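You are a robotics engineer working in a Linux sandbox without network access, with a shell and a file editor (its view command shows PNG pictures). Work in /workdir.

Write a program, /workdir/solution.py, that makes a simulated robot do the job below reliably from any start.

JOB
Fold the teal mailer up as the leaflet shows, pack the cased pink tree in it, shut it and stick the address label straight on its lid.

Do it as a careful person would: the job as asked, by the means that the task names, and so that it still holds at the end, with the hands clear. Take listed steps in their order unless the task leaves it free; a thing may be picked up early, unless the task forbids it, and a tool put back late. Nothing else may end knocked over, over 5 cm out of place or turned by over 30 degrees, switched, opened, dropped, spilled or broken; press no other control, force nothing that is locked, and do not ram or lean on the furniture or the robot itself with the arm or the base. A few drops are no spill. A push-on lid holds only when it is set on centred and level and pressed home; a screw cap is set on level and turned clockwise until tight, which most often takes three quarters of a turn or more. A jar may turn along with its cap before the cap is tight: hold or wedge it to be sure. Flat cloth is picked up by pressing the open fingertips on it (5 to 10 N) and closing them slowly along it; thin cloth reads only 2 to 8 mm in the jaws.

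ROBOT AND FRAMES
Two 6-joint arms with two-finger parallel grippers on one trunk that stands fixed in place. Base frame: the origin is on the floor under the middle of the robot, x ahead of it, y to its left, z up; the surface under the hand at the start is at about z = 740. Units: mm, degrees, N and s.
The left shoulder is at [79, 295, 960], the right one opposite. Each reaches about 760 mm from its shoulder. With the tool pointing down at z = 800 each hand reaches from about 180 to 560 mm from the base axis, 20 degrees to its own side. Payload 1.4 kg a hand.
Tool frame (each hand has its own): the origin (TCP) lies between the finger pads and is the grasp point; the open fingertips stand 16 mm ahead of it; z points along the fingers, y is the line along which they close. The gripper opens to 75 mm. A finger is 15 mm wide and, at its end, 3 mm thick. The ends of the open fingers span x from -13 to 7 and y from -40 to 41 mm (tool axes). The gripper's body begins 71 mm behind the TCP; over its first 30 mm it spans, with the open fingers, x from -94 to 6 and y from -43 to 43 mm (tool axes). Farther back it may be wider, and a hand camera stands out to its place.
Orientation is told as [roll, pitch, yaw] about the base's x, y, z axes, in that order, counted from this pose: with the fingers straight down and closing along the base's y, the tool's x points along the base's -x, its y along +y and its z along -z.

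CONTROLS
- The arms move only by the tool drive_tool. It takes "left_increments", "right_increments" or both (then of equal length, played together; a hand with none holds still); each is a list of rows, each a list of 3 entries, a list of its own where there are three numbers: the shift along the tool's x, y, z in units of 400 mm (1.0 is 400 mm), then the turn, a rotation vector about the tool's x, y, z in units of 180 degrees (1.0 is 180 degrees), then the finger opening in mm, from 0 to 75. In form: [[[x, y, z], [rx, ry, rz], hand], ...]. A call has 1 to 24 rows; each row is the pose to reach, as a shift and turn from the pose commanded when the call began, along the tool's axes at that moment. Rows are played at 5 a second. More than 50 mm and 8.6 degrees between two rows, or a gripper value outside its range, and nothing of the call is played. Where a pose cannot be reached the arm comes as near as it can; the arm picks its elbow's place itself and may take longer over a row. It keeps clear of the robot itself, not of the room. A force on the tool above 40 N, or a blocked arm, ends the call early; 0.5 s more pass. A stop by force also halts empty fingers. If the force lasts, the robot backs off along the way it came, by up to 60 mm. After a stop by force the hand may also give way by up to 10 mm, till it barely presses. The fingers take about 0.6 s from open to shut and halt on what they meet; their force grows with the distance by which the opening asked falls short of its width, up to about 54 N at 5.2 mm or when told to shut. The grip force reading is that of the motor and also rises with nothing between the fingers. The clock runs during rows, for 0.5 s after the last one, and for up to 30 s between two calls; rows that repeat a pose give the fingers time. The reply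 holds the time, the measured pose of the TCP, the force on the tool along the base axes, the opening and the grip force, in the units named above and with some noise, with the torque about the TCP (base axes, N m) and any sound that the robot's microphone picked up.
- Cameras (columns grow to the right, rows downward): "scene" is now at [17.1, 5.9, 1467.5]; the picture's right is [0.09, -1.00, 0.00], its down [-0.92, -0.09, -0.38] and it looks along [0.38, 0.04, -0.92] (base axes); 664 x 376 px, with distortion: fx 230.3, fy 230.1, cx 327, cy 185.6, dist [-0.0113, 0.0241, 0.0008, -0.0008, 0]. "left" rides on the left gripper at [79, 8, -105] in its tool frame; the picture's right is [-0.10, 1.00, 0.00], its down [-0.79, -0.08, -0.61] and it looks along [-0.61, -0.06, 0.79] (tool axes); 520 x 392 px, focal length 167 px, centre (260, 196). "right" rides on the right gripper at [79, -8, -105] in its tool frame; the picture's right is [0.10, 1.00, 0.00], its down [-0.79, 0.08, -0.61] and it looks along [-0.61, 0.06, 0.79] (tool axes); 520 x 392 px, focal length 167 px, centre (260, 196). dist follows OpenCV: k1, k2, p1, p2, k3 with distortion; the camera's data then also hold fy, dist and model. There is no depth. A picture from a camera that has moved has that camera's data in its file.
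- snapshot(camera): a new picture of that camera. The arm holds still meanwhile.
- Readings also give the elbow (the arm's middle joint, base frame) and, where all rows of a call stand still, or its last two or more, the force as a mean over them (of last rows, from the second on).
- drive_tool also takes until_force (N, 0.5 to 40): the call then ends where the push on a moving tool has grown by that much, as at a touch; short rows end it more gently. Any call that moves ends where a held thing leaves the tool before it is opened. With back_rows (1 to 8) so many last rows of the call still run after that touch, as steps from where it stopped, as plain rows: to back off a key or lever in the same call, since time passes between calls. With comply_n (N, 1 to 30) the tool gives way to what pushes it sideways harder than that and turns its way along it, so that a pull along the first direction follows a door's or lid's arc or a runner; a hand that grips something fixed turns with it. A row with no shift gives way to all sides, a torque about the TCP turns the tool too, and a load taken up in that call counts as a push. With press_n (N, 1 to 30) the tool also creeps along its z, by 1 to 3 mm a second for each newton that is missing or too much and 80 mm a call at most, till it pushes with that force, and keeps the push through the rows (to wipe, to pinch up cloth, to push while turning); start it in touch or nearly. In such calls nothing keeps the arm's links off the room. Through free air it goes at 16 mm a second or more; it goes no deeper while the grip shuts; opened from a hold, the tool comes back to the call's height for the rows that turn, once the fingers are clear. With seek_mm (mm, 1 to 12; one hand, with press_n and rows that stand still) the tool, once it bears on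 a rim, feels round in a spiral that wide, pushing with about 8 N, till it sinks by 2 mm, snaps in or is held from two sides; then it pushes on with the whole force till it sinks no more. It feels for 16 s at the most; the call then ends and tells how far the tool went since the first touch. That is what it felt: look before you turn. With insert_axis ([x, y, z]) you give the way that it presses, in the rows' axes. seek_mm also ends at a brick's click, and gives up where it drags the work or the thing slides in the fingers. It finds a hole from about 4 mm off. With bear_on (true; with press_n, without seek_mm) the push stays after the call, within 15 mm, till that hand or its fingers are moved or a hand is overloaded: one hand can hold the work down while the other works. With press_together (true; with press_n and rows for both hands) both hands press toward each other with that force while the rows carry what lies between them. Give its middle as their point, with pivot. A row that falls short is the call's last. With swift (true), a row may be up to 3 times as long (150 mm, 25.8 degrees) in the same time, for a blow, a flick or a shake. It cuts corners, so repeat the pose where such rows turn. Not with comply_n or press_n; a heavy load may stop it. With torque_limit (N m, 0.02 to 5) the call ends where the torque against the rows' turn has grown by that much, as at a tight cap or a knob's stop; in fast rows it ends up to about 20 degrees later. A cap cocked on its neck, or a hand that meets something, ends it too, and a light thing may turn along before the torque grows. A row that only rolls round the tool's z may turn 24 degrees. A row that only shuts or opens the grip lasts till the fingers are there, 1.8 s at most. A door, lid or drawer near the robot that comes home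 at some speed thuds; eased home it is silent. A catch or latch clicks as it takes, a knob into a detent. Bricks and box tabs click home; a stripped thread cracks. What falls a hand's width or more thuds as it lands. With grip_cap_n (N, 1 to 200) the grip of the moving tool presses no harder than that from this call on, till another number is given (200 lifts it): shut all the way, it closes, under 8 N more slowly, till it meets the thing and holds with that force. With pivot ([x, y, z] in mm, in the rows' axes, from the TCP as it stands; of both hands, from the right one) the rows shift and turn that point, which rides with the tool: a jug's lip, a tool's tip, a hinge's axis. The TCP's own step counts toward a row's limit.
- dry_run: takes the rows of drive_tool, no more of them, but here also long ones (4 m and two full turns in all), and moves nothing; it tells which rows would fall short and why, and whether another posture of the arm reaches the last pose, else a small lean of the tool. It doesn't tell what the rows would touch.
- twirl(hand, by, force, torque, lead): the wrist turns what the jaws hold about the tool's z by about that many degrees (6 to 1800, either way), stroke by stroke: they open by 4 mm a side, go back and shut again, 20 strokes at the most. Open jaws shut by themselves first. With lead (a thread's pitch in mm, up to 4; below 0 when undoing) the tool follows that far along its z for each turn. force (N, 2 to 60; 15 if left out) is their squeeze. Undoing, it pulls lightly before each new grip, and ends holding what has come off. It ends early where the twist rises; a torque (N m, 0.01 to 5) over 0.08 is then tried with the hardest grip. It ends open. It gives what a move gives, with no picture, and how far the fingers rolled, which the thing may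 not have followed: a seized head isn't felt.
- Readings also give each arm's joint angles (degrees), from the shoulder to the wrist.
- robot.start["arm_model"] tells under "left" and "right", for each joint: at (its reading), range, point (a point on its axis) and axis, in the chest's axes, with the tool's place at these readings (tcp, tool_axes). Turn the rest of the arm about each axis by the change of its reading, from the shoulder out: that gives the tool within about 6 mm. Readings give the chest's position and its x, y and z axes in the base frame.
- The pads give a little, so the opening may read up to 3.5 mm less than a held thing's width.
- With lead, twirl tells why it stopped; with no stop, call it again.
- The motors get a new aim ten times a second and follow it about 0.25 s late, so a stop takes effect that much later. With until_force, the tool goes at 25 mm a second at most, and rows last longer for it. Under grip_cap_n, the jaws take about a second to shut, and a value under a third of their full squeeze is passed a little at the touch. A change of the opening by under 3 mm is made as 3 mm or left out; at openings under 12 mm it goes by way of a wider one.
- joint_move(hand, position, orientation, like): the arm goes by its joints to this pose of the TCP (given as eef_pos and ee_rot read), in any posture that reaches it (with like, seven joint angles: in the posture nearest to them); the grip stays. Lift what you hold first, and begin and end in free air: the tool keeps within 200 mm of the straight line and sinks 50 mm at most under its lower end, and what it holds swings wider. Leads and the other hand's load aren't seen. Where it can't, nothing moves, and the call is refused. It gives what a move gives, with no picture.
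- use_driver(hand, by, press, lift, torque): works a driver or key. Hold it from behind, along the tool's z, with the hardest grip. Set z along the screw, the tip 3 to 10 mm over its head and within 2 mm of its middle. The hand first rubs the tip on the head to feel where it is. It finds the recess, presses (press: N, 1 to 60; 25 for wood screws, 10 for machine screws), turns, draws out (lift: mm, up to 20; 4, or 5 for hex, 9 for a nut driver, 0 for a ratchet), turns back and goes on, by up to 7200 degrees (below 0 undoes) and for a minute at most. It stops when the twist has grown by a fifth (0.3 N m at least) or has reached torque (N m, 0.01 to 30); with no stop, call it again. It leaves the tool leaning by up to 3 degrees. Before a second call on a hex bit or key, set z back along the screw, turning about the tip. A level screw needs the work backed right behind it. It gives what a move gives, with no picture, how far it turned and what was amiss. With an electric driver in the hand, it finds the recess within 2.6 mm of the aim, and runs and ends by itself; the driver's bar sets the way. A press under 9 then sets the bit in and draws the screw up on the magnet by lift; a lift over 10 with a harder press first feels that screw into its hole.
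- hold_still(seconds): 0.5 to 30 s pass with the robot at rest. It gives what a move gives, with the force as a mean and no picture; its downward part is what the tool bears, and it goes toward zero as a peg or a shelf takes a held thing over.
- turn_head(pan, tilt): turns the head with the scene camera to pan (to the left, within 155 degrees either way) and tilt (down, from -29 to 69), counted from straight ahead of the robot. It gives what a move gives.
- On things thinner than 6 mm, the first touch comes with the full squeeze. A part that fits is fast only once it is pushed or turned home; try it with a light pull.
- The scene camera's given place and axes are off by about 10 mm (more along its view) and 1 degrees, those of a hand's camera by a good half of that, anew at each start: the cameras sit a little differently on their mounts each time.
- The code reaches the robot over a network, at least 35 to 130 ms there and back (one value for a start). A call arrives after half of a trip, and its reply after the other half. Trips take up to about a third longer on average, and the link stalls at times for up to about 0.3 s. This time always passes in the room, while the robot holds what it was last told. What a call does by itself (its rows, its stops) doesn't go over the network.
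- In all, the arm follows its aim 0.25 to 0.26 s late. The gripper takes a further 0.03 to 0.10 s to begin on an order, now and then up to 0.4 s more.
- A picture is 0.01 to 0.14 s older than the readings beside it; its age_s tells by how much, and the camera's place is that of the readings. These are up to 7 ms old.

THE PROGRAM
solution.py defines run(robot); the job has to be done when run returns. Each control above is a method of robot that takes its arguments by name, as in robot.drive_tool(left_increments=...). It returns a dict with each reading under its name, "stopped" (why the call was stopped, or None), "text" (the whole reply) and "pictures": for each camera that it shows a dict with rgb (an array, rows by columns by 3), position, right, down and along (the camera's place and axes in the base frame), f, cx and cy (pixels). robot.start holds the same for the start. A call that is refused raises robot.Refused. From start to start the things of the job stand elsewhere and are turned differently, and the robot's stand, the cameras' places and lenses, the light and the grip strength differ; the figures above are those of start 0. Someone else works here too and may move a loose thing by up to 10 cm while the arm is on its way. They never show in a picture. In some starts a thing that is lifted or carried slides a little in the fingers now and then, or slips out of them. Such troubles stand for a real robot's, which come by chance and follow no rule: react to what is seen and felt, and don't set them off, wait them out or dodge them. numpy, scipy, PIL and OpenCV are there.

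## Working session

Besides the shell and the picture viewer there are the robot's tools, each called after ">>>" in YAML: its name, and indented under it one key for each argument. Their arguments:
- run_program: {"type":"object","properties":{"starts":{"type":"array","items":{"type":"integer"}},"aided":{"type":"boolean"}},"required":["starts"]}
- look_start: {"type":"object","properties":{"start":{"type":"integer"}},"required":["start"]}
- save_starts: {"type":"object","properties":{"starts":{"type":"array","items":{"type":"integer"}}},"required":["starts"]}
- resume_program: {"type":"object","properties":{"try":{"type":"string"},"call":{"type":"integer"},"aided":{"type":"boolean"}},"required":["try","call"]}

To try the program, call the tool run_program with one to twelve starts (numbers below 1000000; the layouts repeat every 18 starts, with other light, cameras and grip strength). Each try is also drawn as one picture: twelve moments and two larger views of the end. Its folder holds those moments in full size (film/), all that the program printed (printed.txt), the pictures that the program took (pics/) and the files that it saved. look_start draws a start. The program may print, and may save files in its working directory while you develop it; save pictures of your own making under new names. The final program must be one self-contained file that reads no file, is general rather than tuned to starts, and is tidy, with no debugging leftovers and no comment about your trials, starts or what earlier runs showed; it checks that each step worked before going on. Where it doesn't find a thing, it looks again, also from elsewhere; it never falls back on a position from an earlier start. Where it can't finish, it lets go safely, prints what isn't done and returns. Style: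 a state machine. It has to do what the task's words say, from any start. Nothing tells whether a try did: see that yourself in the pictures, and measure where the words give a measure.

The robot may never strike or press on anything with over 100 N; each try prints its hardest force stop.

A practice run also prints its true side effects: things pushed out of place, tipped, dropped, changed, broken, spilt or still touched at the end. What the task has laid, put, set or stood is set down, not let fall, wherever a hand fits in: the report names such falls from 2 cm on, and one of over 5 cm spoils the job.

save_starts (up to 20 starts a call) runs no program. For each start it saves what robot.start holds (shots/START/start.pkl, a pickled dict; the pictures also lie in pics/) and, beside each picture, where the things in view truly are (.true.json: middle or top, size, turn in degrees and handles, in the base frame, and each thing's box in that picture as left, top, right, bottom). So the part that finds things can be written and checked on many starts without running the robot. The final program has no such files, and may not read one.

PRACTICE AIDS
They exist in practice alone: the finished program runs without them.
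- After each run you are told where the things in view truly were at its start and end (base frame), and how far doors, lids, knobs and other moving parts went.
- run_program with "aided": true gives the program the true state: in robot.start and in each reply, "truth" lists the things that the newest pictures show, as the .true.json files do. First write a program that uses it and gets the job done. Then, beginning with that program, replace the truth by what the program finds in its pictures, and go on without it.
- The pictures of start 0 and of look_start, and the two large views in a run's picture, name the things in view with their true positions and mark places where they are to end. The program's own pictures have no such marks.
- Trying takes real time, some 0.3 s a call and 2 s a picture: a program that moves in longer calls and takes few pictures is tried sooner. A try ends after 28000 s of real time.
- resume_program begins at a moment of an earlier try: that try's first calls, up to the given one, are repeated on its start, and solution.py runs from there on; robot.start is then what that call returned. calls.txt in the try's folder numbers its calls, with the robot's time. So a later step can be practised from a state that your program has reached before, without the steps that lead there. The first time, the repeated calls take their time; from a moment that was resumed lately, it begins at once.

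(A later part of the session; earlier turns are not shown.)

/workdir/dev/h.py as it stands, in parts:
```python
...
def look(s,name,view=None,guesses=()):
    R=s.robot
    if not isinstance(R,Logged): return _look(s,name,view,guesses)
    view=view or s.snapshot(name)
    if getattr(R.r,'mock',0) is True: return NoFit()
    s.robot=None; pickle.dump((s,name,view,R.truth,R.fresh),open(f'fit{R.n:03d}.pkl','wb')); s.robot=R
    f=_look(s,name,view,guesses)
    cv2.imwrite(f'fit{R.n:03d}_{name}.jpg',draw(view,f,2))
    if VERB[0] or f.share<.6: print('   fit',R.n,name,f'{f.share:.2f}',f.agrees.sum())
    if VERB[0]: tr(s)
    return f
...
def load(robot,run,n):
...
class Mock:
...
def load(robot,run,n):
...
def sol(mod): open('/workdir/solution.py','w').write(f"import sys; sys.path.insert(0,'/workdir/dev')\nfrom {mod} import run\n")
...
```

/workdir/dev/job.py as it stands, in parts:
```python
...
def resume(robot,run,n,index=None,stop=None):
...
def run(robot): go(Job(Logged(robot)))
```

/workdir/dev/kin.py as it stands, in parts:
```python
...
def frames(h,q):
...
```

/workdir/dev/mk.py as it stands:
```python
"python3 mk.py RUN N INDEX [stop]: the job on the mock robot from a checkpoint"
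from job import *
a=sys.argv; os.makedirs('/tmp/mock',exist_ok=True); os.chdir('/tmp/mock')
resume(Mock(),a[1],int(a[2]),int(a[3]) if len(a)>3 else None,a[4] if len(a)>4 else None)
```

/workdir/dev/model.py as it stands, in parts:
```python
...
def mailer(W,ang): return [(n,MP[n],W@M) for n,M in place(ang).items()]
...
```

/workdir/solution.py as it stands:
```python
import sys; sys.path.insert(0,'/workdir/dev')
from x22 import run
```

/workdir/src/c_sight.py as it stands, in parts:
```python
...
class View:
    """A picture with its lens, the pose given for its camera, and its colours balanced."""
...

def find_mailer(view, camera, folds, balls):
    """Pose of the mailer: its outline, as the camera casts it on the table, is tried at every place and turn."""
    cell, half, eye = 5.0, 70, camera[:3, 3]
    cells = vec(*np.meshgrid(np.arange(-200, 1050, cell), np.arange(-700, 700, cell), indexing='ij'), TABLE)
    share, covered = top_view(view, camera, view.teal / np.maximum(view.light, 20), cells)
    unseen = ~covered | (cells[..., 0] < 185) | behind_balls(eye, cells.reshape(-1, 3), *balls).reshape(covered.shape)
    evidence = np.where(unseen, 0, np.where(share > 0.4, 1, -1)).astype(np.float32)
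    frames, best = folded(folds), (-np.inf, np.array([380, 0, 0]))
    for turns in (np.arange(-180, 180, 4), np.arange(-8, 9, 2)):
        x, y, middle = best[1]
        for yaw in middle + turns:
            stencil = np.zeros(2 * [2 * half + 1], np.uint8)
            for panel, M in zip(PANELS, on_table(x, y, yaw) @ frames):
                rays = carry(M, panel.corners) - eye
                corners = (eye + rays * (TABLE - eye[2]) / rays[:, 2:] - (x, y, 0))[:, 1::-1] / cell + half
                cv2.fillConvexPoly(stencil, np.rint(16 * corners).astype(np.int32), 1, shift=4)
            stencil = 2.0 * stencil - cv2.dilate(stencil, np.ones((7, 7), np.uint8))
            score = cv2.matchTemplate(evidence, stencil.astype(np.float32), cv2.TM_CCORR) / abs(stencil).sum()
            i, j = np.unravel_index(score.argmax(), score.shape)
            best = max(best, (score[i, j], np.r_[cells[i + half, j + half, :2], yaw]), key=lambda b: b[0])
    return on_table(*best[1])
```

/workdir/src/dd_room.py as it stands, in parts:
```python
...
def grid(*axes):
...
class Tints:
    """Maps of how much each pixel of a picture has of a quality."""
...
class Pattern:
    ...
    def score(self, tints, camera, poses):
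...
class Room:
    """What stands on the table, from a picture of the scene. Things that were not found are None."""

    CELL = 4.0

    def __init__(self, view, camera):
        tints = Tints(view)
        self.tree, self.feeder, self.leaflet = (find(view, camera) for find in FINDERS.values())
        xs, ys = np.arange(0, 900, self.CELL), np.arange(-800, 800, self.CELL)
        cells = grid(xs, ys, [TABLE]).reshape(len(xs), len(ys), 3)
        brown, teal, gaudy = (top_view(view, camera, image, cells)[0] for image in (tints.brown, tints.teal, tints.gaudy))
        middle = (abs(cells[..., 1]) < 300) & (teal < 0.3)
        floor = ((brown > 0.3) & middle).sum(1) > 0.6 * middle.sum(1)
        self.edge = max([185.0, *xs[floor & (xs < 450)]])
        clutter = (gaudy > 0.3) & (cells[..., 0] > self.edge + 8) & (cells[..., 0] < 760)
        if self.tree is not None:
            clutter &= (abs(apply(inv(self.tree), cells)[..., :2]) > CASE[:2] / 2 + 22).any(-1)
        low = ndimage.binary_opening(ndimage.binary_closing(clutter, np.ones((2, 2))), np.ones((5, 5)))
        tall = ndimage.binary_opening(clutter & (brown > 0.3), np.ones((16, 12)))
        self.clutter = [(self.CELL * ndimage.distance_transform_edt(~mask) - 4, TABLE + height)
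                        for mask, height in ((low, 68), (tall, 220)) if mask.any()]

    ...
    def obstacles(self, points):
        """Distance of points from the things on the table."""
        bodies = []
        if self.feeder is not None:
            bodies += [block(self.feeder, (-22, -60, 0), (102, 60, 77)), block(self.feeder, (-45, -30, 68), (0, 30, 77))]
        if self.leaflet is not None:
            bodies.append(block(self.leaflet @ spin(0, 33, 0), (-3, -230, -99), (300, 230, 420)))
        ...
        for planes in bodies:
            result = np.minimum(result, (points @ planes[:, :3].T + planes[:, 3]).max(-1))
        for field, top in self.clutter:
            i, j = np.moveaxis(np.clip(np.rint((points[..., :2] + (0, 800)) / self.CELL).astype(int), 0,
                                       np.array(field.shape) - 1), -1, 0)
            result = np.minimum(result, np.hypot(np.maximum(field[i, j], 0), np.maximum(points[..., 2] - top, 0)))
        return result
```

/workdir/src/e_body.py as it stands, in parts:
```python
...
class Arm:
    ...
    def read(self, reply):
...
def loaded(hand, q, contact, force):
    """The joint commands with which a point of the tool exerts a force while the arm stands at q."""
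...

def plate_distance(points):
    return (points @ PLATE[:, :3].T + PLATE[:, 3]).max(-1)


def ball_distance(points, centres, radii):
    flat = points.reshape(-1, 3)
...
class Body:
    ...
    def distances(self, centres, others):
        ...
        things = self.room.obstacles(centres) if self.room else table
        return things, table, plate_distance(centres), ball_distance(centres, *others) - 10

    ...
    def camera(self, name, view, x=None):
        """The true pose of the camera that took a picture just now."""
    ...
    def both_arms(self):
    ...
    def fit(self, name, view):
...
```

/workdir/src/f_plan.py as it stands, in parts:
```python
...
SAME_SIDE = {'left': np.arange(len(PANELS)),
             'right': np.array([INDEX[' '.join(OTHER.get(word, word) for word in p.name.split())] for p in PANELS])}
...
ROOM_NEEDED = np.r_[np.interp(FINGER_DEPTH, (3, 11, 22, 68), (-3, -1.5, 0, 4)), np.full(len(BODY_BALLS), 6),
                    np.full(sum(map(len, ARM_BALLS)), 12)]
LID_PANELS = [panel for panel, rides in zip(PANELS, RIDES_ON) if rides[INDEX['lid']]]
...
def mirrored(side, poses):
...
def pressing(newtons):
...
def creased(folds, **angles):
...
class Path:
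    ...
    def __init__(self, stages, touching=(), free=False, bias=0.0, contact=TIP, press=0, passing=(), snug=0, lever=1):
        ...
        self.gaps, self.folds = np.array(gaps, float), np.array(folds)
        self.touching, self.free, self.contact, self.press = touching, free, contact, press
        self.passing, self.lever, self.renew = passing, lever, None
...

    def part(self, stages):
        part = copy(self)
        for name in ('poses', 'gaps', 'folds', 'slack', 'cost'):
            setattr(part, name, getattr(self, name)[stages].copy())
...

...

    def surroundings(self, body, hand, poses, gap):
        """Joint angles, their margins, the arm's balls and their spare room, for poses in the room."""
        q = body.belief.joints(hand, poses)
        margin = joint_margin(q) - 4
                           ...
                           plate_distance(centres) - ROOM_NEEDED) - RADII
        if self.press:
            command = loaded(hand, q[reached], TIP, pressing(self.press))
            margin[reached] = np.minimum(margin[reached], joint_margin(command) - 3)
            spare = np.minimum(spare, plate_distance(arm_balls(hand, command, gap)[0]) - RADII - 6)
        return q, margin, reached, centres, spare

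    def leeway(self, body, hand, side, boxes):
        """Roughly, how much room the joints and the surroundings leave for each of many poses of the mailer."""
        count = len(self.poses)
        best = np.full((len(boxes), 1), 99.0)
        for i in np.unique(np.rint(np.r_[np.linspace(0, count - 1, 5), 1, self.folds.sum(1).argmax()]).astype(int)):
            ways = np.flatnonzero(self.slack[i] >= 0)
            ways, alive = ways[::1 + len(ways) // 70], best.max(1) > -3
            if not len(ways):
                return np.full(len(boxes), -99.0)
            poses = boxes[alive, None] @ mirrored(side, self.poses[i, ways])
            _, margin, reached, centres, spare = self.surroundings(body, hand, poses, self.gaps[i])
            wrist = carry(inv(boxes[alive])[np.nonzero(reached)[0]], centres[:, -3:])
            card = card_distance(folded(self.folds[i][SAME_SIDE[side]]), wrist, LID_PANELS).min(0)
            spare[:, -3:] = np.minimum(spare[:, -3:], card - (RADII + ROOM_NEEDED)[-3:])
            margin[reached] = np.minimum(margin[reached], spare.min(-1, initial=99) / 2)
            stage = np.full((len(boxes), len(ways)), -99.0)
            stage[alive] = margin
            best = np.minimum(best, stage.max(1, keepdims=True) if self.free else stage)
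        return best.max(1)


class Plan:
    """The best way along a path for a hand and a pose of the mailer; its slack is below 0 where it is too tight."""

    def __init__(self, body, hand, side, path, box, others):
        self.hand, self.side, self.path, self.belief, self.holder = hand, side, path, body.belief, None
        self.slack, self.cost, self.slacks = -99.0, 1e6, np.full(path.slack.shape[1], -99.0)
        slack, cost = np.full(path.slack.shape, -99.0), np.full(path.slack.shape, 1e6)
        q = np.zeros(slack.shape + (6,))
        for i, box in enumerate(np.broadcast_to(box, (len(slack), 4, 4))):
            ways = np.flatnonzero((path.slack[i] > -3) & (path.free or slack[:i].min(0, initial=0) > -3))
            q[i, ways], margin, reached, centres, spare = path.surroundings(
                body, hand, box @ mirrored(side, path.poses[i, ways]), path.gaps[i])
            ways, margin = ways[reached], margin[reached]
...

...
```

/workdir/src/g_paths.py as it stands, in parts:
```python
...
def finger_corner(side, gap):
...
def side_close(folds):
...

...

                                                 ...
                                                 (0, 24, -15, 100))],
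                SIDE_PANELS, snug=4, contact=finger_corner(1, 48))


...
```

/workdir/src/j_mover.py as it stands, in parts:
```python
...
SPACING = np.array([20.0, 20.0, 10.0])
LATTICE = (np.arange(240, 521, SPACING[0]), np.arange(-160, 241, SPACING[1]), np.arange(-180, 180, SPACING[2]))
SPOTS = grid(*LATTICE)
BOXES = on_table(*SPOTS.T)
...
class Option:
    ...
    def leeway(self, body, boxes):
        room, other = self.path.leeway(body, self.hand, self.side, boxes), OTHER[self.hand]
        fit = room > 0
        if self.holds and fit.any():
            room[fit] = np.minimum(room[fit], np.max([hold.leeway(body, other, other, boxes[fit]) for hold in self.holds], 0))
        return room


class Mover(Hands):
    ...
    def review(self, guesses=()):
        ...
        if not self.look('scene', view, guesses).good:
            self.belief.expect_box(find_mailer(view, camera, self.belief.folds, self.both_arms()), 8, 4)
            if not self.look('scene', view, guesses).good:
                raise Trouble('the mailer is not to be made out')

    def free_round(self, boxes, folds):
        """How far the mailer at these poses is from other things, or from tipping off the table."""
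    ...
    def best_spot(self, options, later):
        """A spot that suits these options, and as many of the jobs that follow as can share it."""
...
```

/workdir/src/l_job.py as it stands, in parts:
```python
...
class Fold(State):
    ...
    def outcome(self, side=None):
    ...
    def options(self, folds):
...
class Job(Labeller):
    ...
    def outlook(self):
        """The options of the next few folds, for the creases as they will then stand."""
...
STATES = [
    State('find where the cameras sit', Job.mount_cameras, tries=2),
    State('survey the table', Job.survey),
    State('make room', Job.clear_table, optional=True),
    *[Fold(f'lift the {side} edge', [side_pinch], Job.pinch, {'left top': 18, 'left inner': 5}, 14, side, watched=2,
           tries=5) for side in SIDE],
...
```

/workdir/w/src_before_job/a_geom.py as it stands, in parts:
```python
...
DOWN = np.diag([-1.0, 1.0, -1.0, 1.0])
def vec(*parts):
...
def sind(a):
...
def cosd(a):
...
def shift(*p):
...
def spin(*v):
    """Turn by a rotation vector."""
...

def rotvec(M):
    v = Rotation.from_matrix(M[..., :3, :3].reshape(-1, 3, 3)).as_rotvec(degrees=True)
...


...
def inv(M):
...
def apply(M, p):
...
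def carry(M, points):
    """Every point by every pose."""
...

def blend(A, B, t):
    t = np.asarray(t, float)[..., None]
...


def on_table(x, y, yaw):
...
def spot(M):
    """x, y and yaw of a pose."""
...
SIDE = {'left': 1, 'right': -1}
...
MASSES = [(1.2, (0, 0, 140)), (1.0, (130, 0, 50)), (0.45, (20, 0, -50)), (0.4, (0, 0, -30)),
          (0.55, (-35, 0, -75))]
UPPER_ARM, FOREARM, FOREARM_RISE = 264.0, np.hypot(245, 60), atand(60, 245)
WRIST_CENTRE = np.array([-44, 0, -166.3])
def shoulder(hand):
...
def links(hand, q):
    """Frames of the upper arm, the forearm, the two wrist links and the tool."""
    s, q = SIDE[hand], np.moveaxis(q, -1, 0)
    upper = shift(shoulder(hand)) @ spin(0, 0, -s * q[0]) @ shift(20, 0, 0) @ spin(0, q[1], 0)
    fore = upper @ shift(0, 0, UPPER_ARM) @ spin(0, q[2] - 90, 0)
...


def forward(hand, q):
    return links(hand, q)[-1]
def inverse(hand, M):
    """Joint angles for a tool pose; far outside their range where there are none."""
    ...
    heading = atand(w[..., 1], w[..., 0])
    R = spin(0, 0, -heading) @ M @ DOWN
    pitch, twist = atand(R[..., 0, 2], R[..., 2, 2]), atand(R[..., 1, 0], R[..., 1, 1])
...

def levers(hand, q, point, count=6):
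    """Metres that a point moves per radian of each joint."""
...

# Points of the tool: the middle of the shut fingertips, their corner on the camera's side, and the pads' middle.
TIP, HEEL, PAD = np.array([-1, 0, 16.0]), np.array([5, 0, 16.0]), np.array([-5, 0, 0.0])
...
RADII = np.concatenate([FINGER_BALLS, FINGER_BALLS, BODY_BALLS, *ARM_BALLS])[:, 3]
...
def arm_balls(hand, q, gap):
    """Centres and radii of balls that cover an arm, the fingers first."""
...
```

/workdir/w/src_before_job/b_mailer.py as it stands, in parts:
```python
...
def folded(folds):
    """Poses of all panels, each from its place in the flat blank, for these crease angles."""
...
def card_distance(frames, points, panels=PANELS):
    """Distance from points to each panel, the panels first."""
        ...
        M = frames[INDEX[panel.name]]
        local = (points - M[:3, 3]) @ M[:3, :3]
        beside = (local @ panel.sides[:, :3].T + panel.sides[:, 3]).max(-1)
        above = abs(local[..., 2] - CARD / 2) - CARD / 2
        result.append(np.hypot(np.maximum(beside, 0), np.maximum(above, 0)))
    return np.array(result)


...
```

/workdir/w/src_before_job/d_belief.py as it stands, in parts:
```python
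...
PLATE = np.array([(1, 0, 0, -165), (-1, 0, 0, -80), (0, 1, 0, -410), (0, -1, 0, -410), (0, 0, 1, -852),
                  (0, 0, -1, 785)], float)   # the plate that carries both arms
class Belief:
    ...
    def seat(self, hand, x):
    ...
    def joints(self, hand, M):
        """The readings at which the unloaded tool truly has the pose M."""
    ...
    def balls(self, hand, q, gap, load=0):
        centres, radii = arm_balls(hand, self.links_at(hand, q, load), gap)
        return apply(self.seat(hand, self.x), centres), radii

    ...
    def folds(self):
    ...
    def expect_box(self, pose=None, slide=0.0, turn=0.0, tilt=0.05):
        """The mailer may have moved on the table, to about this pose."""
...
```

```bash
cd /workdir/dev && head -30 ../w/m7.txt | grep -v "MOCK clear" | cut -c1-150; cat > t42.py <<'EOF'
from job import *
import cProfile,pstats
b=resume(Mock(),'049_start0',42,2,'lift the left edge')
F=creased(b.belief.folds,front=79,back=83,left_top=18,right_top=18); b.belief.x[b.belief.FOLDS]=F; b.belief.expect_box(on_table(360,0,10)); b.index=12
cProfile.run("b.best_spot(STATES[12].options(F),b.outlook())",'/tmp/prof')
pstats.Stats('/tmp/prof').sort_stats('tottime').print_stats(12)
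EOF
cd /tmp/mock && python3 /workdir/dev/t42.py 2>&1 | grep -v "^$" | cut -c1-150 | tail -18
```

```text
  case to [650. 415.  30.] None
36-56 [2] make room: True |  | est 449 150 -100 4s
  spot [380. 100.  20.] 75s
  advance 86 11 False [376. 116. -57.] 3s
  advance 117 7 False [360. 100.  -5.] 3s
  advance 144 3 True [380. 100.  20.] 2s
  use ll 2 [[0, -1, -2], [0, -1, 47]] at [380. 100.  20.] 95s
56-171 [3] lift the left edge: True | Ltop ?/18 Linner ?/5 | est 380 100 20 96s
  use rr 3 [[0, -25, 3], [0, -25, -47]] at [380. 100.  20.] 0s
171-195 [4] lift the right edge: True | Rtop ?/18 Rinner ?/5 | est 380 100 20 1s
  use ll 2 [[-90, -1, 3], [-90, -1, -47]] at [380. 100.  20.] 1s
195-219 [5] crease the front wall: False | front ?/24 | est 380 100 20 2s
  use ll 2 [[-90, -17, 3], [-90, -17, -47]] at [380. 100.  20.] 1s
219-243 [5] crease the front wall: True | front ?/39 | est 380 100 20 3s
  use ll 17 [[-90, -25, 15], [-90, -25, 4]] at [380. 100.  20.] 0s
243-262 [6] raise the front wall: True | front ?/79 | est 380 100 20 1s
  use ll 2 [[-86, -1, -2], [-86, -1, 47]] at [380. 100.  20.] 1s
262-283 [7] crease the back wall: True | back ?/12 | est 380 100 20 2s
  use ll 1 [[-24, -12, -62], [-83, -73, -16]] hold bottom 6 at [380. 100.  20.] 61s
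283-325 [8] raise the back wall: True | back ?/70 Lwing ?/5 | est 380 100 20 63s
  use ll 3 [[0, 30, -40], [0, 20, -40]] hold bottom 6 at [380. 100.  20.] 16s
325-353 [9] set the back wall: True | back ?/83 Lbear ?/-12 Rbear ?/-12 | est 380 100 20 18s
  use ll 2 [[15, 30, -20], [60, 0, -40]] hold bottom 7 at [380. 100.  20.] 11s
353-383 [10] fold in the left back ear: True | Lbear ?/79 | est 380 100 20 16s
  spot [ 360. -120.    0.] 122s
Fri Jan  1 13:40:51 2027    /tmp/prof
         1291499 function calls (1291496 primitive calls) in 131.474 seconds
   Ordered by: internal time
   List reduced from 360 to 12 due to restriction <12>
   ncalls  tottime  percall  cumtime  percall filename:lineno(function)
     5095   40.238    0.008   40.238    0.008 {method 'reduce' of 'numpy.ufunc' objects}
       85   19.085    0.225   40.141    0.472 /workdir/src/dd_room.py:171(obstacles)
     1190   18.242    0.015   33.808    0.028 /workdir/src/a_geom.py:115(links)
      240   11.505    0.048   25.497    0.106 /workdir/src/b_mailer.py:73(card_distance)
     8148   11.134    0.001   15.401    0.002 /workdir/src/a_geom.py:47(spin)
      110    3.651    0.033   10.154    0.092 /workdir/src/e_body.py:70(plate_distance)
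     1173    3.559    0.003    3.568    0.003 /workdir/src/a_geom.py:74(carry)
     1068    2.255    0.002    2.255    0.002 {built-in method numpy._core._multiarray_umath.c_einsum}
      871    2.070    0.002   32.437    0.037 /workdir/src/a_geom.py:152(levers)
     1068    1.727    0.002    3.995    0.004 /workdir/src/a_geom.py:70(apply)
    24033    1.711    0.000    1.711    0.000 {method 'astype' of 'numpy.ndarray' objects}
```

```bash
cd /workdir && python3 - <<'EOF'
def sub(f,a,b):
    s=open('src/'+f).read(); assert a in s,(f,a); open('src/'+f,'w').write(s.replace(a,b,1))
sub('a_geom.py','''def blend(A, B, t):''','''def beyond(planes, points):
    """How far points lie outside the convex body that these planes bound."""
    return (planes[:, :3] @ points.reshape(-1, 3).T + planes[:, 3:]).max(0).reshape(points.shape[:-1])


def blend(A, B, t):''')
sub('a_geom.py','''def rotvec(M):''','''def about(axis, angle):
    """Turn about x, y or z (0, 1 or 2)."""
    M, i, j = np.zeros(np.shape(angle) + (4, 4)), (axis + 1) % 3, (axis + 2) % 3
    M[..., 3, 3] = M[..., axis, axis] = 1
    M[..., i, i] = M[..., j, j] = cosd(angle)
    M[..., j, i] = sind(angle)
    M[..., i, j] = -M[..., j, i]
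    return M


def rotvec(M):''')
s=open('src/a_geom.py').read()
s=s.replace('def about(axis','def turn_about(axis')
a=s.index("    upper = shift(shoulder(hand))"); b=s.index("def forward")
s=s[:a]+'''    upper = shift(shoulder(hand)) @ turn_about(2, -s * q[0]) @ shift(20, 0, 0) @ turn_about(1, q[1])
    fore = upper @ shift(0, 0, UPPER_ARM) @ turn_about(1, q[2] - 90)
    wrist = fore @ shift(245, 0, 60) @ turn_about(1, q[3] - 90)
    yoke = wrist @ shift(0, 0, -74) @ turn_about(0, s * (q[4] - 90))
    return upper, fore, wrist, yoke, yoke @ turn_about(2, s * q[5]) @ (DOWN @ shift(-WRIST_CENTRE))


'''+s[b:]
s=s.replace("R = spin(0, 0, -heading) @ M @ DOWN","R = turn_about(2, -heading) @ M @ DOWN")
a=s.index("def levers"); b=s.index("# Points of the tool")
s=s[:a]+'''def joint_axes(hand, F):
    """Direction of each joint's axis and a point on it, from the links' frames."""
    s = SIDE[hand]
    return list(zip([np.array([0, 0, -s]), F[0][..., :3, 1], F[1][..., :3, 1], F[2][..., :3, 1],
                     s * F[3][..., :3, 0], s * F[3][..., :3, 2]],
                    [shoulder(hand)] + [F[i][..., :3, 3] for i in (0, 1, 2, 3, 3)]))


def levers(hand, q, point):
    """Metres that a point moves per radian of each joint."""
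    return np.stack([np.cross(axis, point - origin) / 1000 for axis, origin in joint_axes(hand, links(hand, q))], -2)


def weight_torque(hand, q):
    F = links(hand, q)
    weights = [(9.81e-3 * mass, apply(M, centre)) for M, (mass, centre) in zip(F, MASSES)]
    arms = [(axis, sum(w * (p - origin) for w, p in weights[max(i - 1, 0):]))
            for i, (axis, origin) in enumerate(joint_axes(hand, F))]
    return vec(*[axis[..., 0] * arm[..., 1] - axis[..., 1] * arm[..., 0] for axis, arm in arms])


'''+s[b:]
open('src/a_geom.py','w').write(s)
sub('b_mailer.py',"beside = (local @ panel.sides[:, :3].T + panel.sides[:, 3]).max(-1)","beside = beyond(panel.sides, local)")
sub('b_mailer.py',"""        local = (points - M[:3, 3]) @ M[:3, :3]
""","""        local = (points - M[:3, 3]).reshape(-1, 3) @ M[:3, :3]
""")
sub('b_mailer.py',"    return np.array(result)\n","    return np.reshape(result, (len(panels), *points.shape[:-1]))\n")
sub('dd_room.py',"(points @ planes[:, :3].T + planes[:, 3]).max(-1))","beyond(planes, points))")
sub('dd_room.py',"""        for field, top in self.clutter:
            i, j = np.moveaxis(np.clip(np.rint((points[..., :2] + (0, 800)) / self.CELL).astype(int), 0,
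                                       np.array(field.shape) - 1), -1, 0)
            result = np.minimum(result, np.hypot(np.maximum(field[i, j], 0), np.maximum(points[..., 2] - top, 0)))
""","""        i, j = ((points[..., k] - axis[0]).clip(0, np.ptp(axis)) / self.CELL + 0.5 for k, axis in enumerate(self.AXES))
        for field, top in self.clutter:
            beside = field[i.astype(int), j.astype(int)].clip(0)
            result = np.minimum(result, np.sqrt(beside ** 2 + (points[..., 2] - top).clip(0) ** 2))
""")
sub('dd_room.py',"    CELL = 4.0\n","    CELL = 4.0\n    AXES = np.arange(0, 900, CELL), np.arange(-800, 800, CELL)\n")
sub('dd_room.py',"xs, ys = np.arange(0, 900, self.CELL), np.arange(-800, 800, self.CELL)","xs, ys = self.AXES")
sub('e_body.py','''def plate_distance(points):
    return (points @ PLATE[:, :3].T + PLATE[:, 3]).max(-1)


''','')
sub('e_body.py',"plate_distance(centres)","beyond(PLATE, centres)")
sub('d_belief.py',"return apply(self.seat(hand, self.x), centres), radii","return carry(self.seat(hand, self.x), centres), radii")
sub('f_plan.py',"plate_distance(centres)","beyond(PLATE, centres)")
sub('f_plan.py',"plate_distance(arm_balls(hand, command, gap)[0])","beyond(PLATE, arm_balls(hand, command, gap)[0])")
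s=open('src/f_plan.py').read(); a=s.index("    def leeway"); b=s.index("class Plan:")
s=s[:a]+'''    def leeway(self, body, hand, side, boxes):
        """Roughly, how much room (up to 12) the joints and the surroundings leave for each of many poses of the mailer."""
        def room(i, which, ways):
            poses = boxes[which] @ mirrored(side, self.poses[i, ways])
            _, margin, reached, centres, spare = self.surroundings(body, hand, poses, self.gaps[i])
            wrist = carry(inv(boxes)[which[reached]], centres[:, -3:])
            card = card_distance(folded(self.folds[i][SAME_SIDE[side]]), wrist, LID_PANELS).min(0)
            spare[:, -3:] = np.minimum(spare[:, -3:], card - (RADII + ROOM_NEEDED)[-3:])
            margin[reached] = np.minimum(margin[reached], spare.min(-1, initial=99) / 2)
            return margin

        stages = np.unique(np.rint(np.r_[np.linspace(0, len(self.poses) - 1, 5), 1, self.folds.sum(1).argmax()]))
        limit = np.full(len(boxes), 12.0)
        for group in stages.astype(int).reshape((-1, 1) if self.free else (1, -1))[::-1]:
            ways = np.flatnonzero(self.slack[group[0]] >= 0)
            ways, best = ways[::1 + len(ways) // 70], np.zeros(len(boxes))
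            for batch in (ways[k::5] for k in range(5)):
                which, way = grid(np.flatnonzero(best < limit), batch).astype(int).T
                margin = limit[which]
                for i in group:
                    hopeful = margin > best[which]
                    which, way, margin = which[hopeful], way[hopeful], margin[hopeful]
                    if len(which):
                        margin = np.minimum(margin, room(i, which, way))
                np.maximum.at(best, which, margin)
            limit = best
        return limit


'''+s[b:]
open('src/f_plan.py','w').write(s)
sub('j_mover.py',"""        fit = room > 0
        if self.holds and fit.any():
            room[fit] = np.minimum(room[fit], np.max([hold.leeway(body, other, other, boxes[fit]) for hold in self.holds], 0))
        return room""","""        held = np.full(len(boxes), 0.0 if self.holds else 12.0)
        for hold in self.holds:
            short = held < np.minimum(room, 5)
            held[short] = np.maximum(held[short], hold.leeway(body, other, other, boxes[short]))
        return np.minimum(room, held)""")
EOF
cd /tmp/mock && python3 - <<'EOF'
import sys,importlib.util,numpy as np
def L(p):
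    s=importlib.util.spec_from_file_location('m',p); m=importlib.util.module_from_spec(s); s.loader.exec_module(m); return m
A,B=L('/workdir/src/a_geom.py'),L('/workdir/w/src_before_job/a_geom.py'); q=np.random.default_rng(0).uniform(10,80,(5,6))
for h in ('left','right'): print(abs(A.weight_torque(h,q)-B.weight_torque(h,q)).max(),abs(A.forward(h,q)-B.forward(h,q)).max(),abs(A.inverse(h,A.forward(h,q))-B.inverse(h,A.forward(h,q))).max())
EOF
python3 /workdir/dev/t42.py 2>&1 | grep -v "^$" | cut -c1-150 | tail -17
```

```text
1.7763568394002505e-15 2.2737367544323206e-13 7.105427357601002e-15
1.7763568394002505e-15 2.2737367544323206e-13 7.105427357601002e-15
Fri Jan  1 13:41:54 2027    /tmp/prof
         871196 function calls (871193 primitive calls) in 23.794 seconds
   Ordered by: internal time
   List reduced from 369 to 12 due to restriction <12>
   ncalls  tottime  percall  cumtime  percall filename:lineno(function)
      468    6.158    0.013   11.429    0.024 /workdir/src/b_mailer.py:73(card_distance)
     5798    5.403    0.001    7.418    0.001 /workdir/src/a_geom.py:89(beyond)
     9368    3.501    0.000    3.501    0.000 {method 'reduce' of 'numpy.ufunc' objects}
     3608    1.217    0.000    1.231    0.000 /workdir/src/a_geom.py:84(carry)
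     1295    0.946    0.001    1.725    0.001 /workdir/src/a_geom.py:130(links)
      313    0.886    0.003    4.302    0.014 /workdir/src/dd_room.py:172(obstacles)
       18    0.290    0.016   13.136    0.730 /workdir/src/f_plan.py:61(__init__)
      542    0.235    0.000    0.808    0.001 /workdir/src/a_geom.py:216(hand_balls)
     8729    0.225    0.000    0.225    0.000 /workdir/src/a_geom.py:28(cosd)
     8725    0.222    0.000    0.222    0.000 /workdir/src/a_geom.py:24(sind)
    16224    0.220    0.000    0.220    0.000 /workdir/src/a_geom.py:183(<genexpr>)
```

```bash
cd /workdir && df -h . | tail -1; du -sh runs; python3 - <<'EOF'
s=open('dev/h.py').read()
s=s.replace("    s.robot=None; pickle.dump((s,name,view,R.truth,R.fresh),open(f'fit{R.n:03d}.pkl','wb')); s.robot=R\n","    room=s.room; s.robot=s.room=None; pickle.dump((s,name,view,R.truth,R.fresh,list(guesses)),open(f'fit{R.n:03d}.pkl','wb')); s.robot=R; s.room=room\n")
s+='''
_vi=View.__init__
def vi(s,p): _vi(s,p); s.pic=p
View.__init__=vi
View.__getstate__=lambda s:{'pic':s.pic} if hasattr(s,'pic') else s.__dict__
View.__setstate__=lambda s,d:vi(s,d['pic']) if len(d)==1 else s.__dict__.update(d)
'''
open('dev/h.py','w').write(s)
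EOF
cd /tmp/mock && python3 - <<'EOF'
import sys; sys.path.insert(0,'/workdir/dev')
from job import *
h.sol('job')
for L in (0,7,12,14,16):
    b,name,v,T,_=pickle.load(open(f'/workdir/runs/049_start{L}/scene1.pkl','rb'))
    for a in b.arms.values(): a.held=np.zeros((0,4))
    t=time.time(); print(L,spot(find_mailer(v,b.camera('scene',v),b.belief.folds,b.both_arms())),spot(b.belief.box),f'{time.time()-t:.1f}s')
for f in ('073_start8/fit886','093_start8/fit1066','068_start8/fit582','050_start8/fit277','092_start8/fit1028'):
    g=glob.glob(f'/workdir/runs/{f}.pkl')
    if not g: print('no',f); continue
    b,name,v,T,_=pickle.load(open(g[0],'rb'))
    for a in b.arms.values(): a.held=np.zeros((0,4))
    print(f,name,spot(find_mailer(v,b.camera('scene',v),b.belief.folds,b.both_arms())),spot(b.belief.box))
    near=spot(b.belief.box@PACKED)+grid(*2*[np.arange(-24,25,8)],(-10,0,10,170,180,190)); P=TREE_IN_MAILER; print('  tree',P.score(Tints(v),b.camera('scene',v),on_table(*near.T)).max())
EOF
cat /workdir/solution.py
```

```text
/dev/vda        252G  5.4G   76G   7% /
3.9G	runs
0 [300. 115.  30.] [303.  114.3  30.1] 0.7s
7 [ 445.  150. -100.] [ 448.6  150.3 -100.3] 0.5s
12 [370. 135. -16.] [367.1 134.9 -16.1] 0.6s
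14 [ 470.  -25. -172.] [ 471.   -25.8 -172.5] 0.5s
16 [425.   5. 126.] [426.5   6.2 125.5] 0.7s
no 073_start8/fit886
093_start8/fit1066 scene [355. -20.  12.] [353.  -20.8  10.4]
  tree 0.0
068_start8/fit582 scene [380.  60.  -2.] [377.8  57.7  -0.3]
  tree 0.0
050_start8/fit277 scene [410. -85.  24.] [405.  -78.2  23.3]
  tree 0.0
092_start8/fit1028 scene [ 460.  -15. -176.] [353.5 -18.7  10.8]
  tree 1.1641676127910614
import sys; sys.path.insert(0,'/workdir/dev')
from job import run
```

```bash
cd /workdir && python3 - <<'EOF'
def sub(f,a,b):
    s=open('src/'+f).read(); assert a in s,(f,a); open('src/'+f,'w').write(s.replace(a,b,1))
sub('c_sight.py',"def find_mailer(view, camera, folds, balls):","def find_mailer(view, camera, folds, balls, guess=(380, 0, 0), reach=180):")
sub('c_sight.py',"(-np.inf, np.array([380, 0, 0]))","(-np.inf, guess)")
sub('c_sight.py',"np.arange(-180, 180, 4), np.arange(-8, 9, 2)","np.arange(-reach, reach, 4), np.arange(-8, 9, 2)")
sub('j_mover.py',"""            self.belief.expect_box(find_mailer(view, camera, self.belief.folds, self.both_arms()), 8, 4)
""","""            found = find_mailer(view, camera, self.belief.folds, self.both_arms(), spot(self.belief.box), 60)
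            self.belief.expect_box(found, 8, 4)
""")
EOF
cd dev && timeout 560 python3 mk.py 049_start12 44 2 2>&1 | grep -v "MOCK clear" | cut -c1-130 | tail -22
```

```text
Traceback (most recent call last):
  File "/workdir/dev/mk.py", line 4, in <module>
    resume(Mock(),a[1],int(a[2]),int(a[3]) if len(a)>3 else None,a[4] if len(a)>4 else None)
    ~~~~~~^^^^^^^^^^^^^^^^^^^^^^^^^^^^^^^^^^^^^^^^^^^^^^^^^^^^^^^^^^^^^^^^^^^^^^^^^^^^^^^^^^
  File "/workdir/dev/job.py", line 49, in resume
    b=load(robot,run,n)
  File "/workdir/dev/h.py", line 98, in load
    b=_load(robot,run,n)
  File "/workdir/dev/h.py", line 56, in load
    f=glob.glob(f'/workdir/runs/{run}*/ck{n}.pkl')+glob.glob(f'/workdir/runs/{run}*/fit{n:03d}.pkl'); b=pickle.load(open(f[0],'rb'
                                                                                                                         ~^^^
IndexError: list index out of range
```

```bash
cd /workdir/dev && ls ../runs/049_start*/ck*.pkl | tr '\n' ' '; timeout 560 python3 mk.py 049_start12 $(ls ../runs/049_start12/ck*.pkl | grep -o 'ck[0-9]*' | tr -d ck) 2 2>&1 | grep -v "MOCK clear" | cut -c1-130 | tail -22
```

```text
../runs/049_start0/ck42.pkl ../runs/049_start1/ck36.pkl ../runs/049_start11/ck40.pkl ../runs/049_start12/ck38.pkl ../runs/049_start14/ck40.pkl ../runs/049_start15/ck36.pkl ../runs/049_start16/ck42.pkl ../runs/049_start3/ck40.pkl ../runs/049_start5/ck44.pkl ../runs/049_start7/ck36.pkl   MOCK limit left 32.9 plate -7.5 [ 24.8  16.8 142.1  -1.5  97.6  23.2]
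  MOCK limit left 35.8 plate -6.8 [ 29.6  21.2 139.2   8.2 102.5  25.1]
  MOCK limit left 32.9 plate -7.5 [ 24.8  16.8 142.1  -1.5  97.6  23.2]
  MOCK limit left 35.8 plate -6.8 [ 29.6  21.2 139.2   8.2 102.5  25.1]
  MOCK limit left 32.9 plate -7.5 [ 24.8  16.8 142.1  -1.5  97.6  23.2]
  MOCK limit left 35.8 plate -6.8 [ 29.6  21.2 139.2   8.2 102.5  25.1]
  MOCK limit left 32.9 plate -7.5 [ 24.8  16.8 142.1  -1.5  97.6  23.2]
  MOCK limit left 35.8 plate -6.8 [ 29.6  21.2 139.2   8.2 102.5  25.1]
  MOCK limit left 32.9 plate -7.5 [ 24.8  16.8 142.1  -1.5  97.6  23.2]
  MOCK limit left 35.8 plate -6.8 [ 29.6  21.2 139.2   8.2 102.5  25.1]
  MOCK limit left 22.2 plate -1.2 [-11.5   7.7 152.8  -8.3  48.   11.2]
  MOCK limit left 22.6 plate 2.1 [-14.7   3.2 152.4  -1.1  46.4   7.5]
551-638 [16] close the left side: True | front ?/89 Lfear ?/90 Lbear ?/90 Louter ?/90 Ltop ?/80 Linner ?/100 | est 360 80 0 2s
638-638 [17] crease the top of the right side: TROUBLE |  | est 360 80 0 11s
crease the top of the right side: there is no place where the hands can do it
639-639 [17] crease the top of the right side: TROUBLE |  | est 360 80 0 10s
crease the top of the right side: there is no place where the hands can do it
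640-640 [17] crease the top of the right side: TROUBLE |  | est 360 80 0 11s
crease the top of the right side: there is no place where the hands can do it
641-641 [17] crease the top of the right side: TROUBLE |  | est 360 80 0 11s
crease the top of the right side: there is no place where the hands can do it
Not done: crease the top of the right side; close the right side; pack the tree; bend the tuck flap; bend the left wing; bend the 
```

```bash
cd /workdir && python3 - <<'EOF'
def sub(f,a,b):
    s=open('src/'+f).read(); assert a in s,(f,a); open('src/'+f,'w').write(s.replace(a,b,1))
sub('f_plan.py',"self.touching, self.free, self.contact, self.press = touching, free, contact, press","self.touching, self.free, self.contact = touching, free, contact\n        self.press, self.presses = np.max(press), np.broadcast_to(press, len(stages))")
sub('f_plan.py',"('poses', 'gaps', 'folds', 'slack', 'cost')","('poses', 'gaps', 'folds', 'presses', 'slack', 'cost')")
sub('f_plan.py','def surroundings(self, body, hand, poses, gap):','def surroundings(self, body, hand, i, poses):')
sub('f_plan.py','''for poses in the room."""
        q = body.belief.joints(hand, poses)''','''for a stage's poses in the room."""
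        q, gap = body.belief.joints(hand, poses), self.gaps[i]''')
sub('f_plan.py','''        if self.press:
            command = loaded(hand, q[reached], TIP, pressing(self.press))''','''        if self.presses[i]:
            command = loaded(hand, q[reached], TIP, pressing(self.presses[i]))''')
sub('f_plan.py',"self.surroundings(body, hand, poses, self.gaps[i])","self.surroundings(body, hand, i, poses)")
sub('f_plan.py',"""path.surroundings(
                body, hand, box @ mirrored(side, path.poses[i, ways]), path.gaps[i])""","""path.surroundings(
                body, hand, i, box @ mirrored(side, path.poses[i, ways]))""")
sub('f_plan.py',"1, self.folds.sum(1).argmax()]))","1, self.presses.argmax(),\n                                         self.folds.sum(1).argmax()]))")
sub('g_paths.py',"SIDE_PANELS, snug=4, contact=finger_corner(1, 48))","SIDE_PANELS, snug=4, contact=finger_corner(1, 48), press=15 * [0] + [16, 16, 0])")
EOF
cat > dev/t43.py <<'EOF'
from job import *
import ex
def state(L,stop='lift the left edge'):
    n=int(glob.glob(f'/workdir/runs/049_start{L}/ck*.pkl')[0].split('ck')[-1][:-4]); return resume(Mock(),f'049_start{L}',n,2,stop)
def at(b,i):
    F=0*b.belief.folds
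    for s in STATES[:i]:
        if isinstance(s,Fold): F=creased(F,**s.outcome())
    b.belief.x[b.belief.FOLDS]=F; b.index=i; return F
def area(b,opts,F,yaws=range(-40,61,10)):
    free=b.free_round(BOXES,F); k=np.flatnonzero((free>8)&(abs(SPOTS[:,2])<=60)); r=np.max([o.leeway(b,BOXES[k]) for o in opts],0); g=SPOTS[k[r>1]]
    return f"{len(g)} of {len(k)} {g.min(0) if len(g) else ''} {g.max(0) if len(g) else ''}"
if __name__=='__main__':
  for L in (12,0,1,3,5,7,11,14,15,16):
    b=state(L); r=b.room; print(L,'feeder',spot(r.feeder).round(),'leaflet',spot(r.leaflet).round(),'edge',r.edge,'tree',spot(r.tree).round())
    for i in (15,16,17,18):
        F=at(b,i); print('   ',i,area(b,STATES[i].options(F),F))
EOF
cd /tmp/mock; timeout 570 python3 /workdir/dev/t43.py 2>&1 | grep -v -E "MOCK|halt|make room|case to" | cut -c1-130
```

```text
12 feeder [ 382. -202.  -12.] leaflet [679. 156.  -0.] edge 185.0 tree [575. 445.  75.]
    15 152 of 2137 [ 260. -120.  -50.] [520. 160.  30.]
    16 695 of 2270 [ 300. -100.  -60.] [520. 240.  60.]
    17 29 of 2276 [260. 220.  20.] [460. 240.  50.]
    18 711 of 2603 [280. -20. -60.] [520. 240.  60.]
0 feeder [ 548. -184.   16.] leaflet [678.  94.   1.] edge 185.0 tree [620. 430.  60.]
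    15 386 of 2906 [ 260. -160.  -50.] [520. 140.  30.]
    16 1037 of 3035 [ 300. -160.  -60.] [520. 240.  60.]
    17 427 of 3035 [ 260. -160.  -30.] [520. 240.  50.]
    18 1150 of 3274 [ 280. -160.  -60.] [520. 240.  60.]
1 feeder [ 609. -261.  -10.] leaflet [733.  21.   2.] edge 300.0 tree [660. 355.   0.]
    15 394 of 1836 [ 340. -160.  -30.] [520. 140.  30.]
    16 1154 of 2065 [ 360. -160.  -60.] [520. 220.  60.]
    17 657 of 2141 [ 340. -160.  -30.] [520. 240.  40.]
    18 1349 of 2248 [ 360. -160.  -60.] [520. 240.  60.]
3 feeder [ 442. -252.   -5.] leaflet [660. 115.  -2.] edge 185.0 tree [620. 475.  45.]
    15 217 of 2369 [ 260. -160.  -50.] [520. 100.  30.]
    16 836 of 2751 [ 300. -160.  -60.] [520. 200.  60.]
    17 151 of 2771 [260.  40. -30.] [480. 240.  50.]
    18 1023 of 3140 [280. -80. -60.] [520. 240.  60.]
5 feeder [ 572. -325.   19.] leaflet [705.  -7.   1.] edge 216.0 tree [666. 310.   0.]
    15 378 of 2547 [ 300. -160.  -40.] [520.  40.  30.]
    16 1210 of 2928 [ 300. -160.  -60.] [520. 180.  60.]
    17 723 of 3221 [ 280. -160.  -30.] [520. 240.  50.]
    18 1588 of 3381 [ 300. -160.  -60.] [520. 240.  60.]
7 feeder [ 321. -289.    8.] leaflet [681.  44.   2.] edge 185.0 tree [650. 445.  30.]
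    15 290 of 2587 [ 260. -160.  -50.] [520. 100.  30.]
    16 1013 of 2875 [ 280. -160.  -60.] [520. 220.  60.]
    17 185 of 2885 [260. 100. -10.] [520. 240.  50.]
    18 1127 of 3245 [280. -80. -60.] [520. 240.  60.]
11 feeder [ 626. -272.  -12.] leaflet [768.  16.  -0.] edge 316.0 tree [678. 285.  74.]
    15 452 of 1767 [ 360. -160.  -30.] [520. 240.  30.]
    16 1196 of 1948 [ 360. -160.  -60.] [520. 240.  60.]
    17 663 of 1977 [ 360. -160.  -30.] [520. 240.  40.]
    18 1300 of 2065 [ 360. -160.  -60.] [520. 240.  60.]
14 feeder [ 593. -277.  -34.] leaflet [ 764. -108.    2.] edge 260.0 tree [665. 310.   0.]
    15 361 of 2116 [ 320. -160.  -40.] [520.  80.  30.]
    16 1169 of 2400 [ 320. -160.  -60.] [520. 180.  60.]
    17 711 of 2663 [ 320. -160.  -30.] [520. 240.  40.]
    18 1501 of 2773 [ 320. -160.  -60.] [520. 240.  60.]
15 feeder [ 385. -266.   -2.] leaflet [616.  38.   1.] edge 185.0 tree [575. 490.  30.]
    15 187 of 1965 [ 260. -160.  -50.] [520.  80.  30.]
    16 715 of 2345 [ 300. -160.  -60.] [520. 220.  50.]
    17 131 of 2405 [260. 160. -10.] [480. 240.  50.]
    18 967 of 2818 [280. -80. -60.] [520. 240.  60.]
16 feeder [ 498. -268.    6.] leaflet [632.  21.   2.] edge 185.0 tree [575. 460.  75.]
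    15 341 of 2522 [ 260. -160.  -50.] [520.  80.  30.]
    16 978 of 2919 [ 300. -160.  -60.] [520. 220.  50.]
    17 355 of 2978 [ 260. -160.  -30.] [520. 240.  50.]
    18 1201 of 3308 [ 280. -140.  -60.] [520. 240.  60.]
```

```bash
cd /workdir && sed -i 's/np.arange(-160, 241, SPACING\[1\])/np.arange(-160, 321, SPACING[1])/' src/j_mover.py && cat > dev/mall.sh <<'EOF'
#!/bin/bash
# the job on the mock robot for the calibrated layouts
cd /workdir/dev
for L in "$@"; do python3 mk.py 049_start$L $(ls ../runs/049_start$L/ck*.pkl | grep -o 'ck[0-9]*' | tr -d ck) 2 > ../w/m$L.txt 2>&1; done
EOF
chmod +x dev/mall.sh; cat solution.py; (nohup dev/mall.sh 12 15 11 > /dev/null 2>&1 &)
```

```text
import sys; sys.path.insert(0,'/workdir/dev')
from job import run
```

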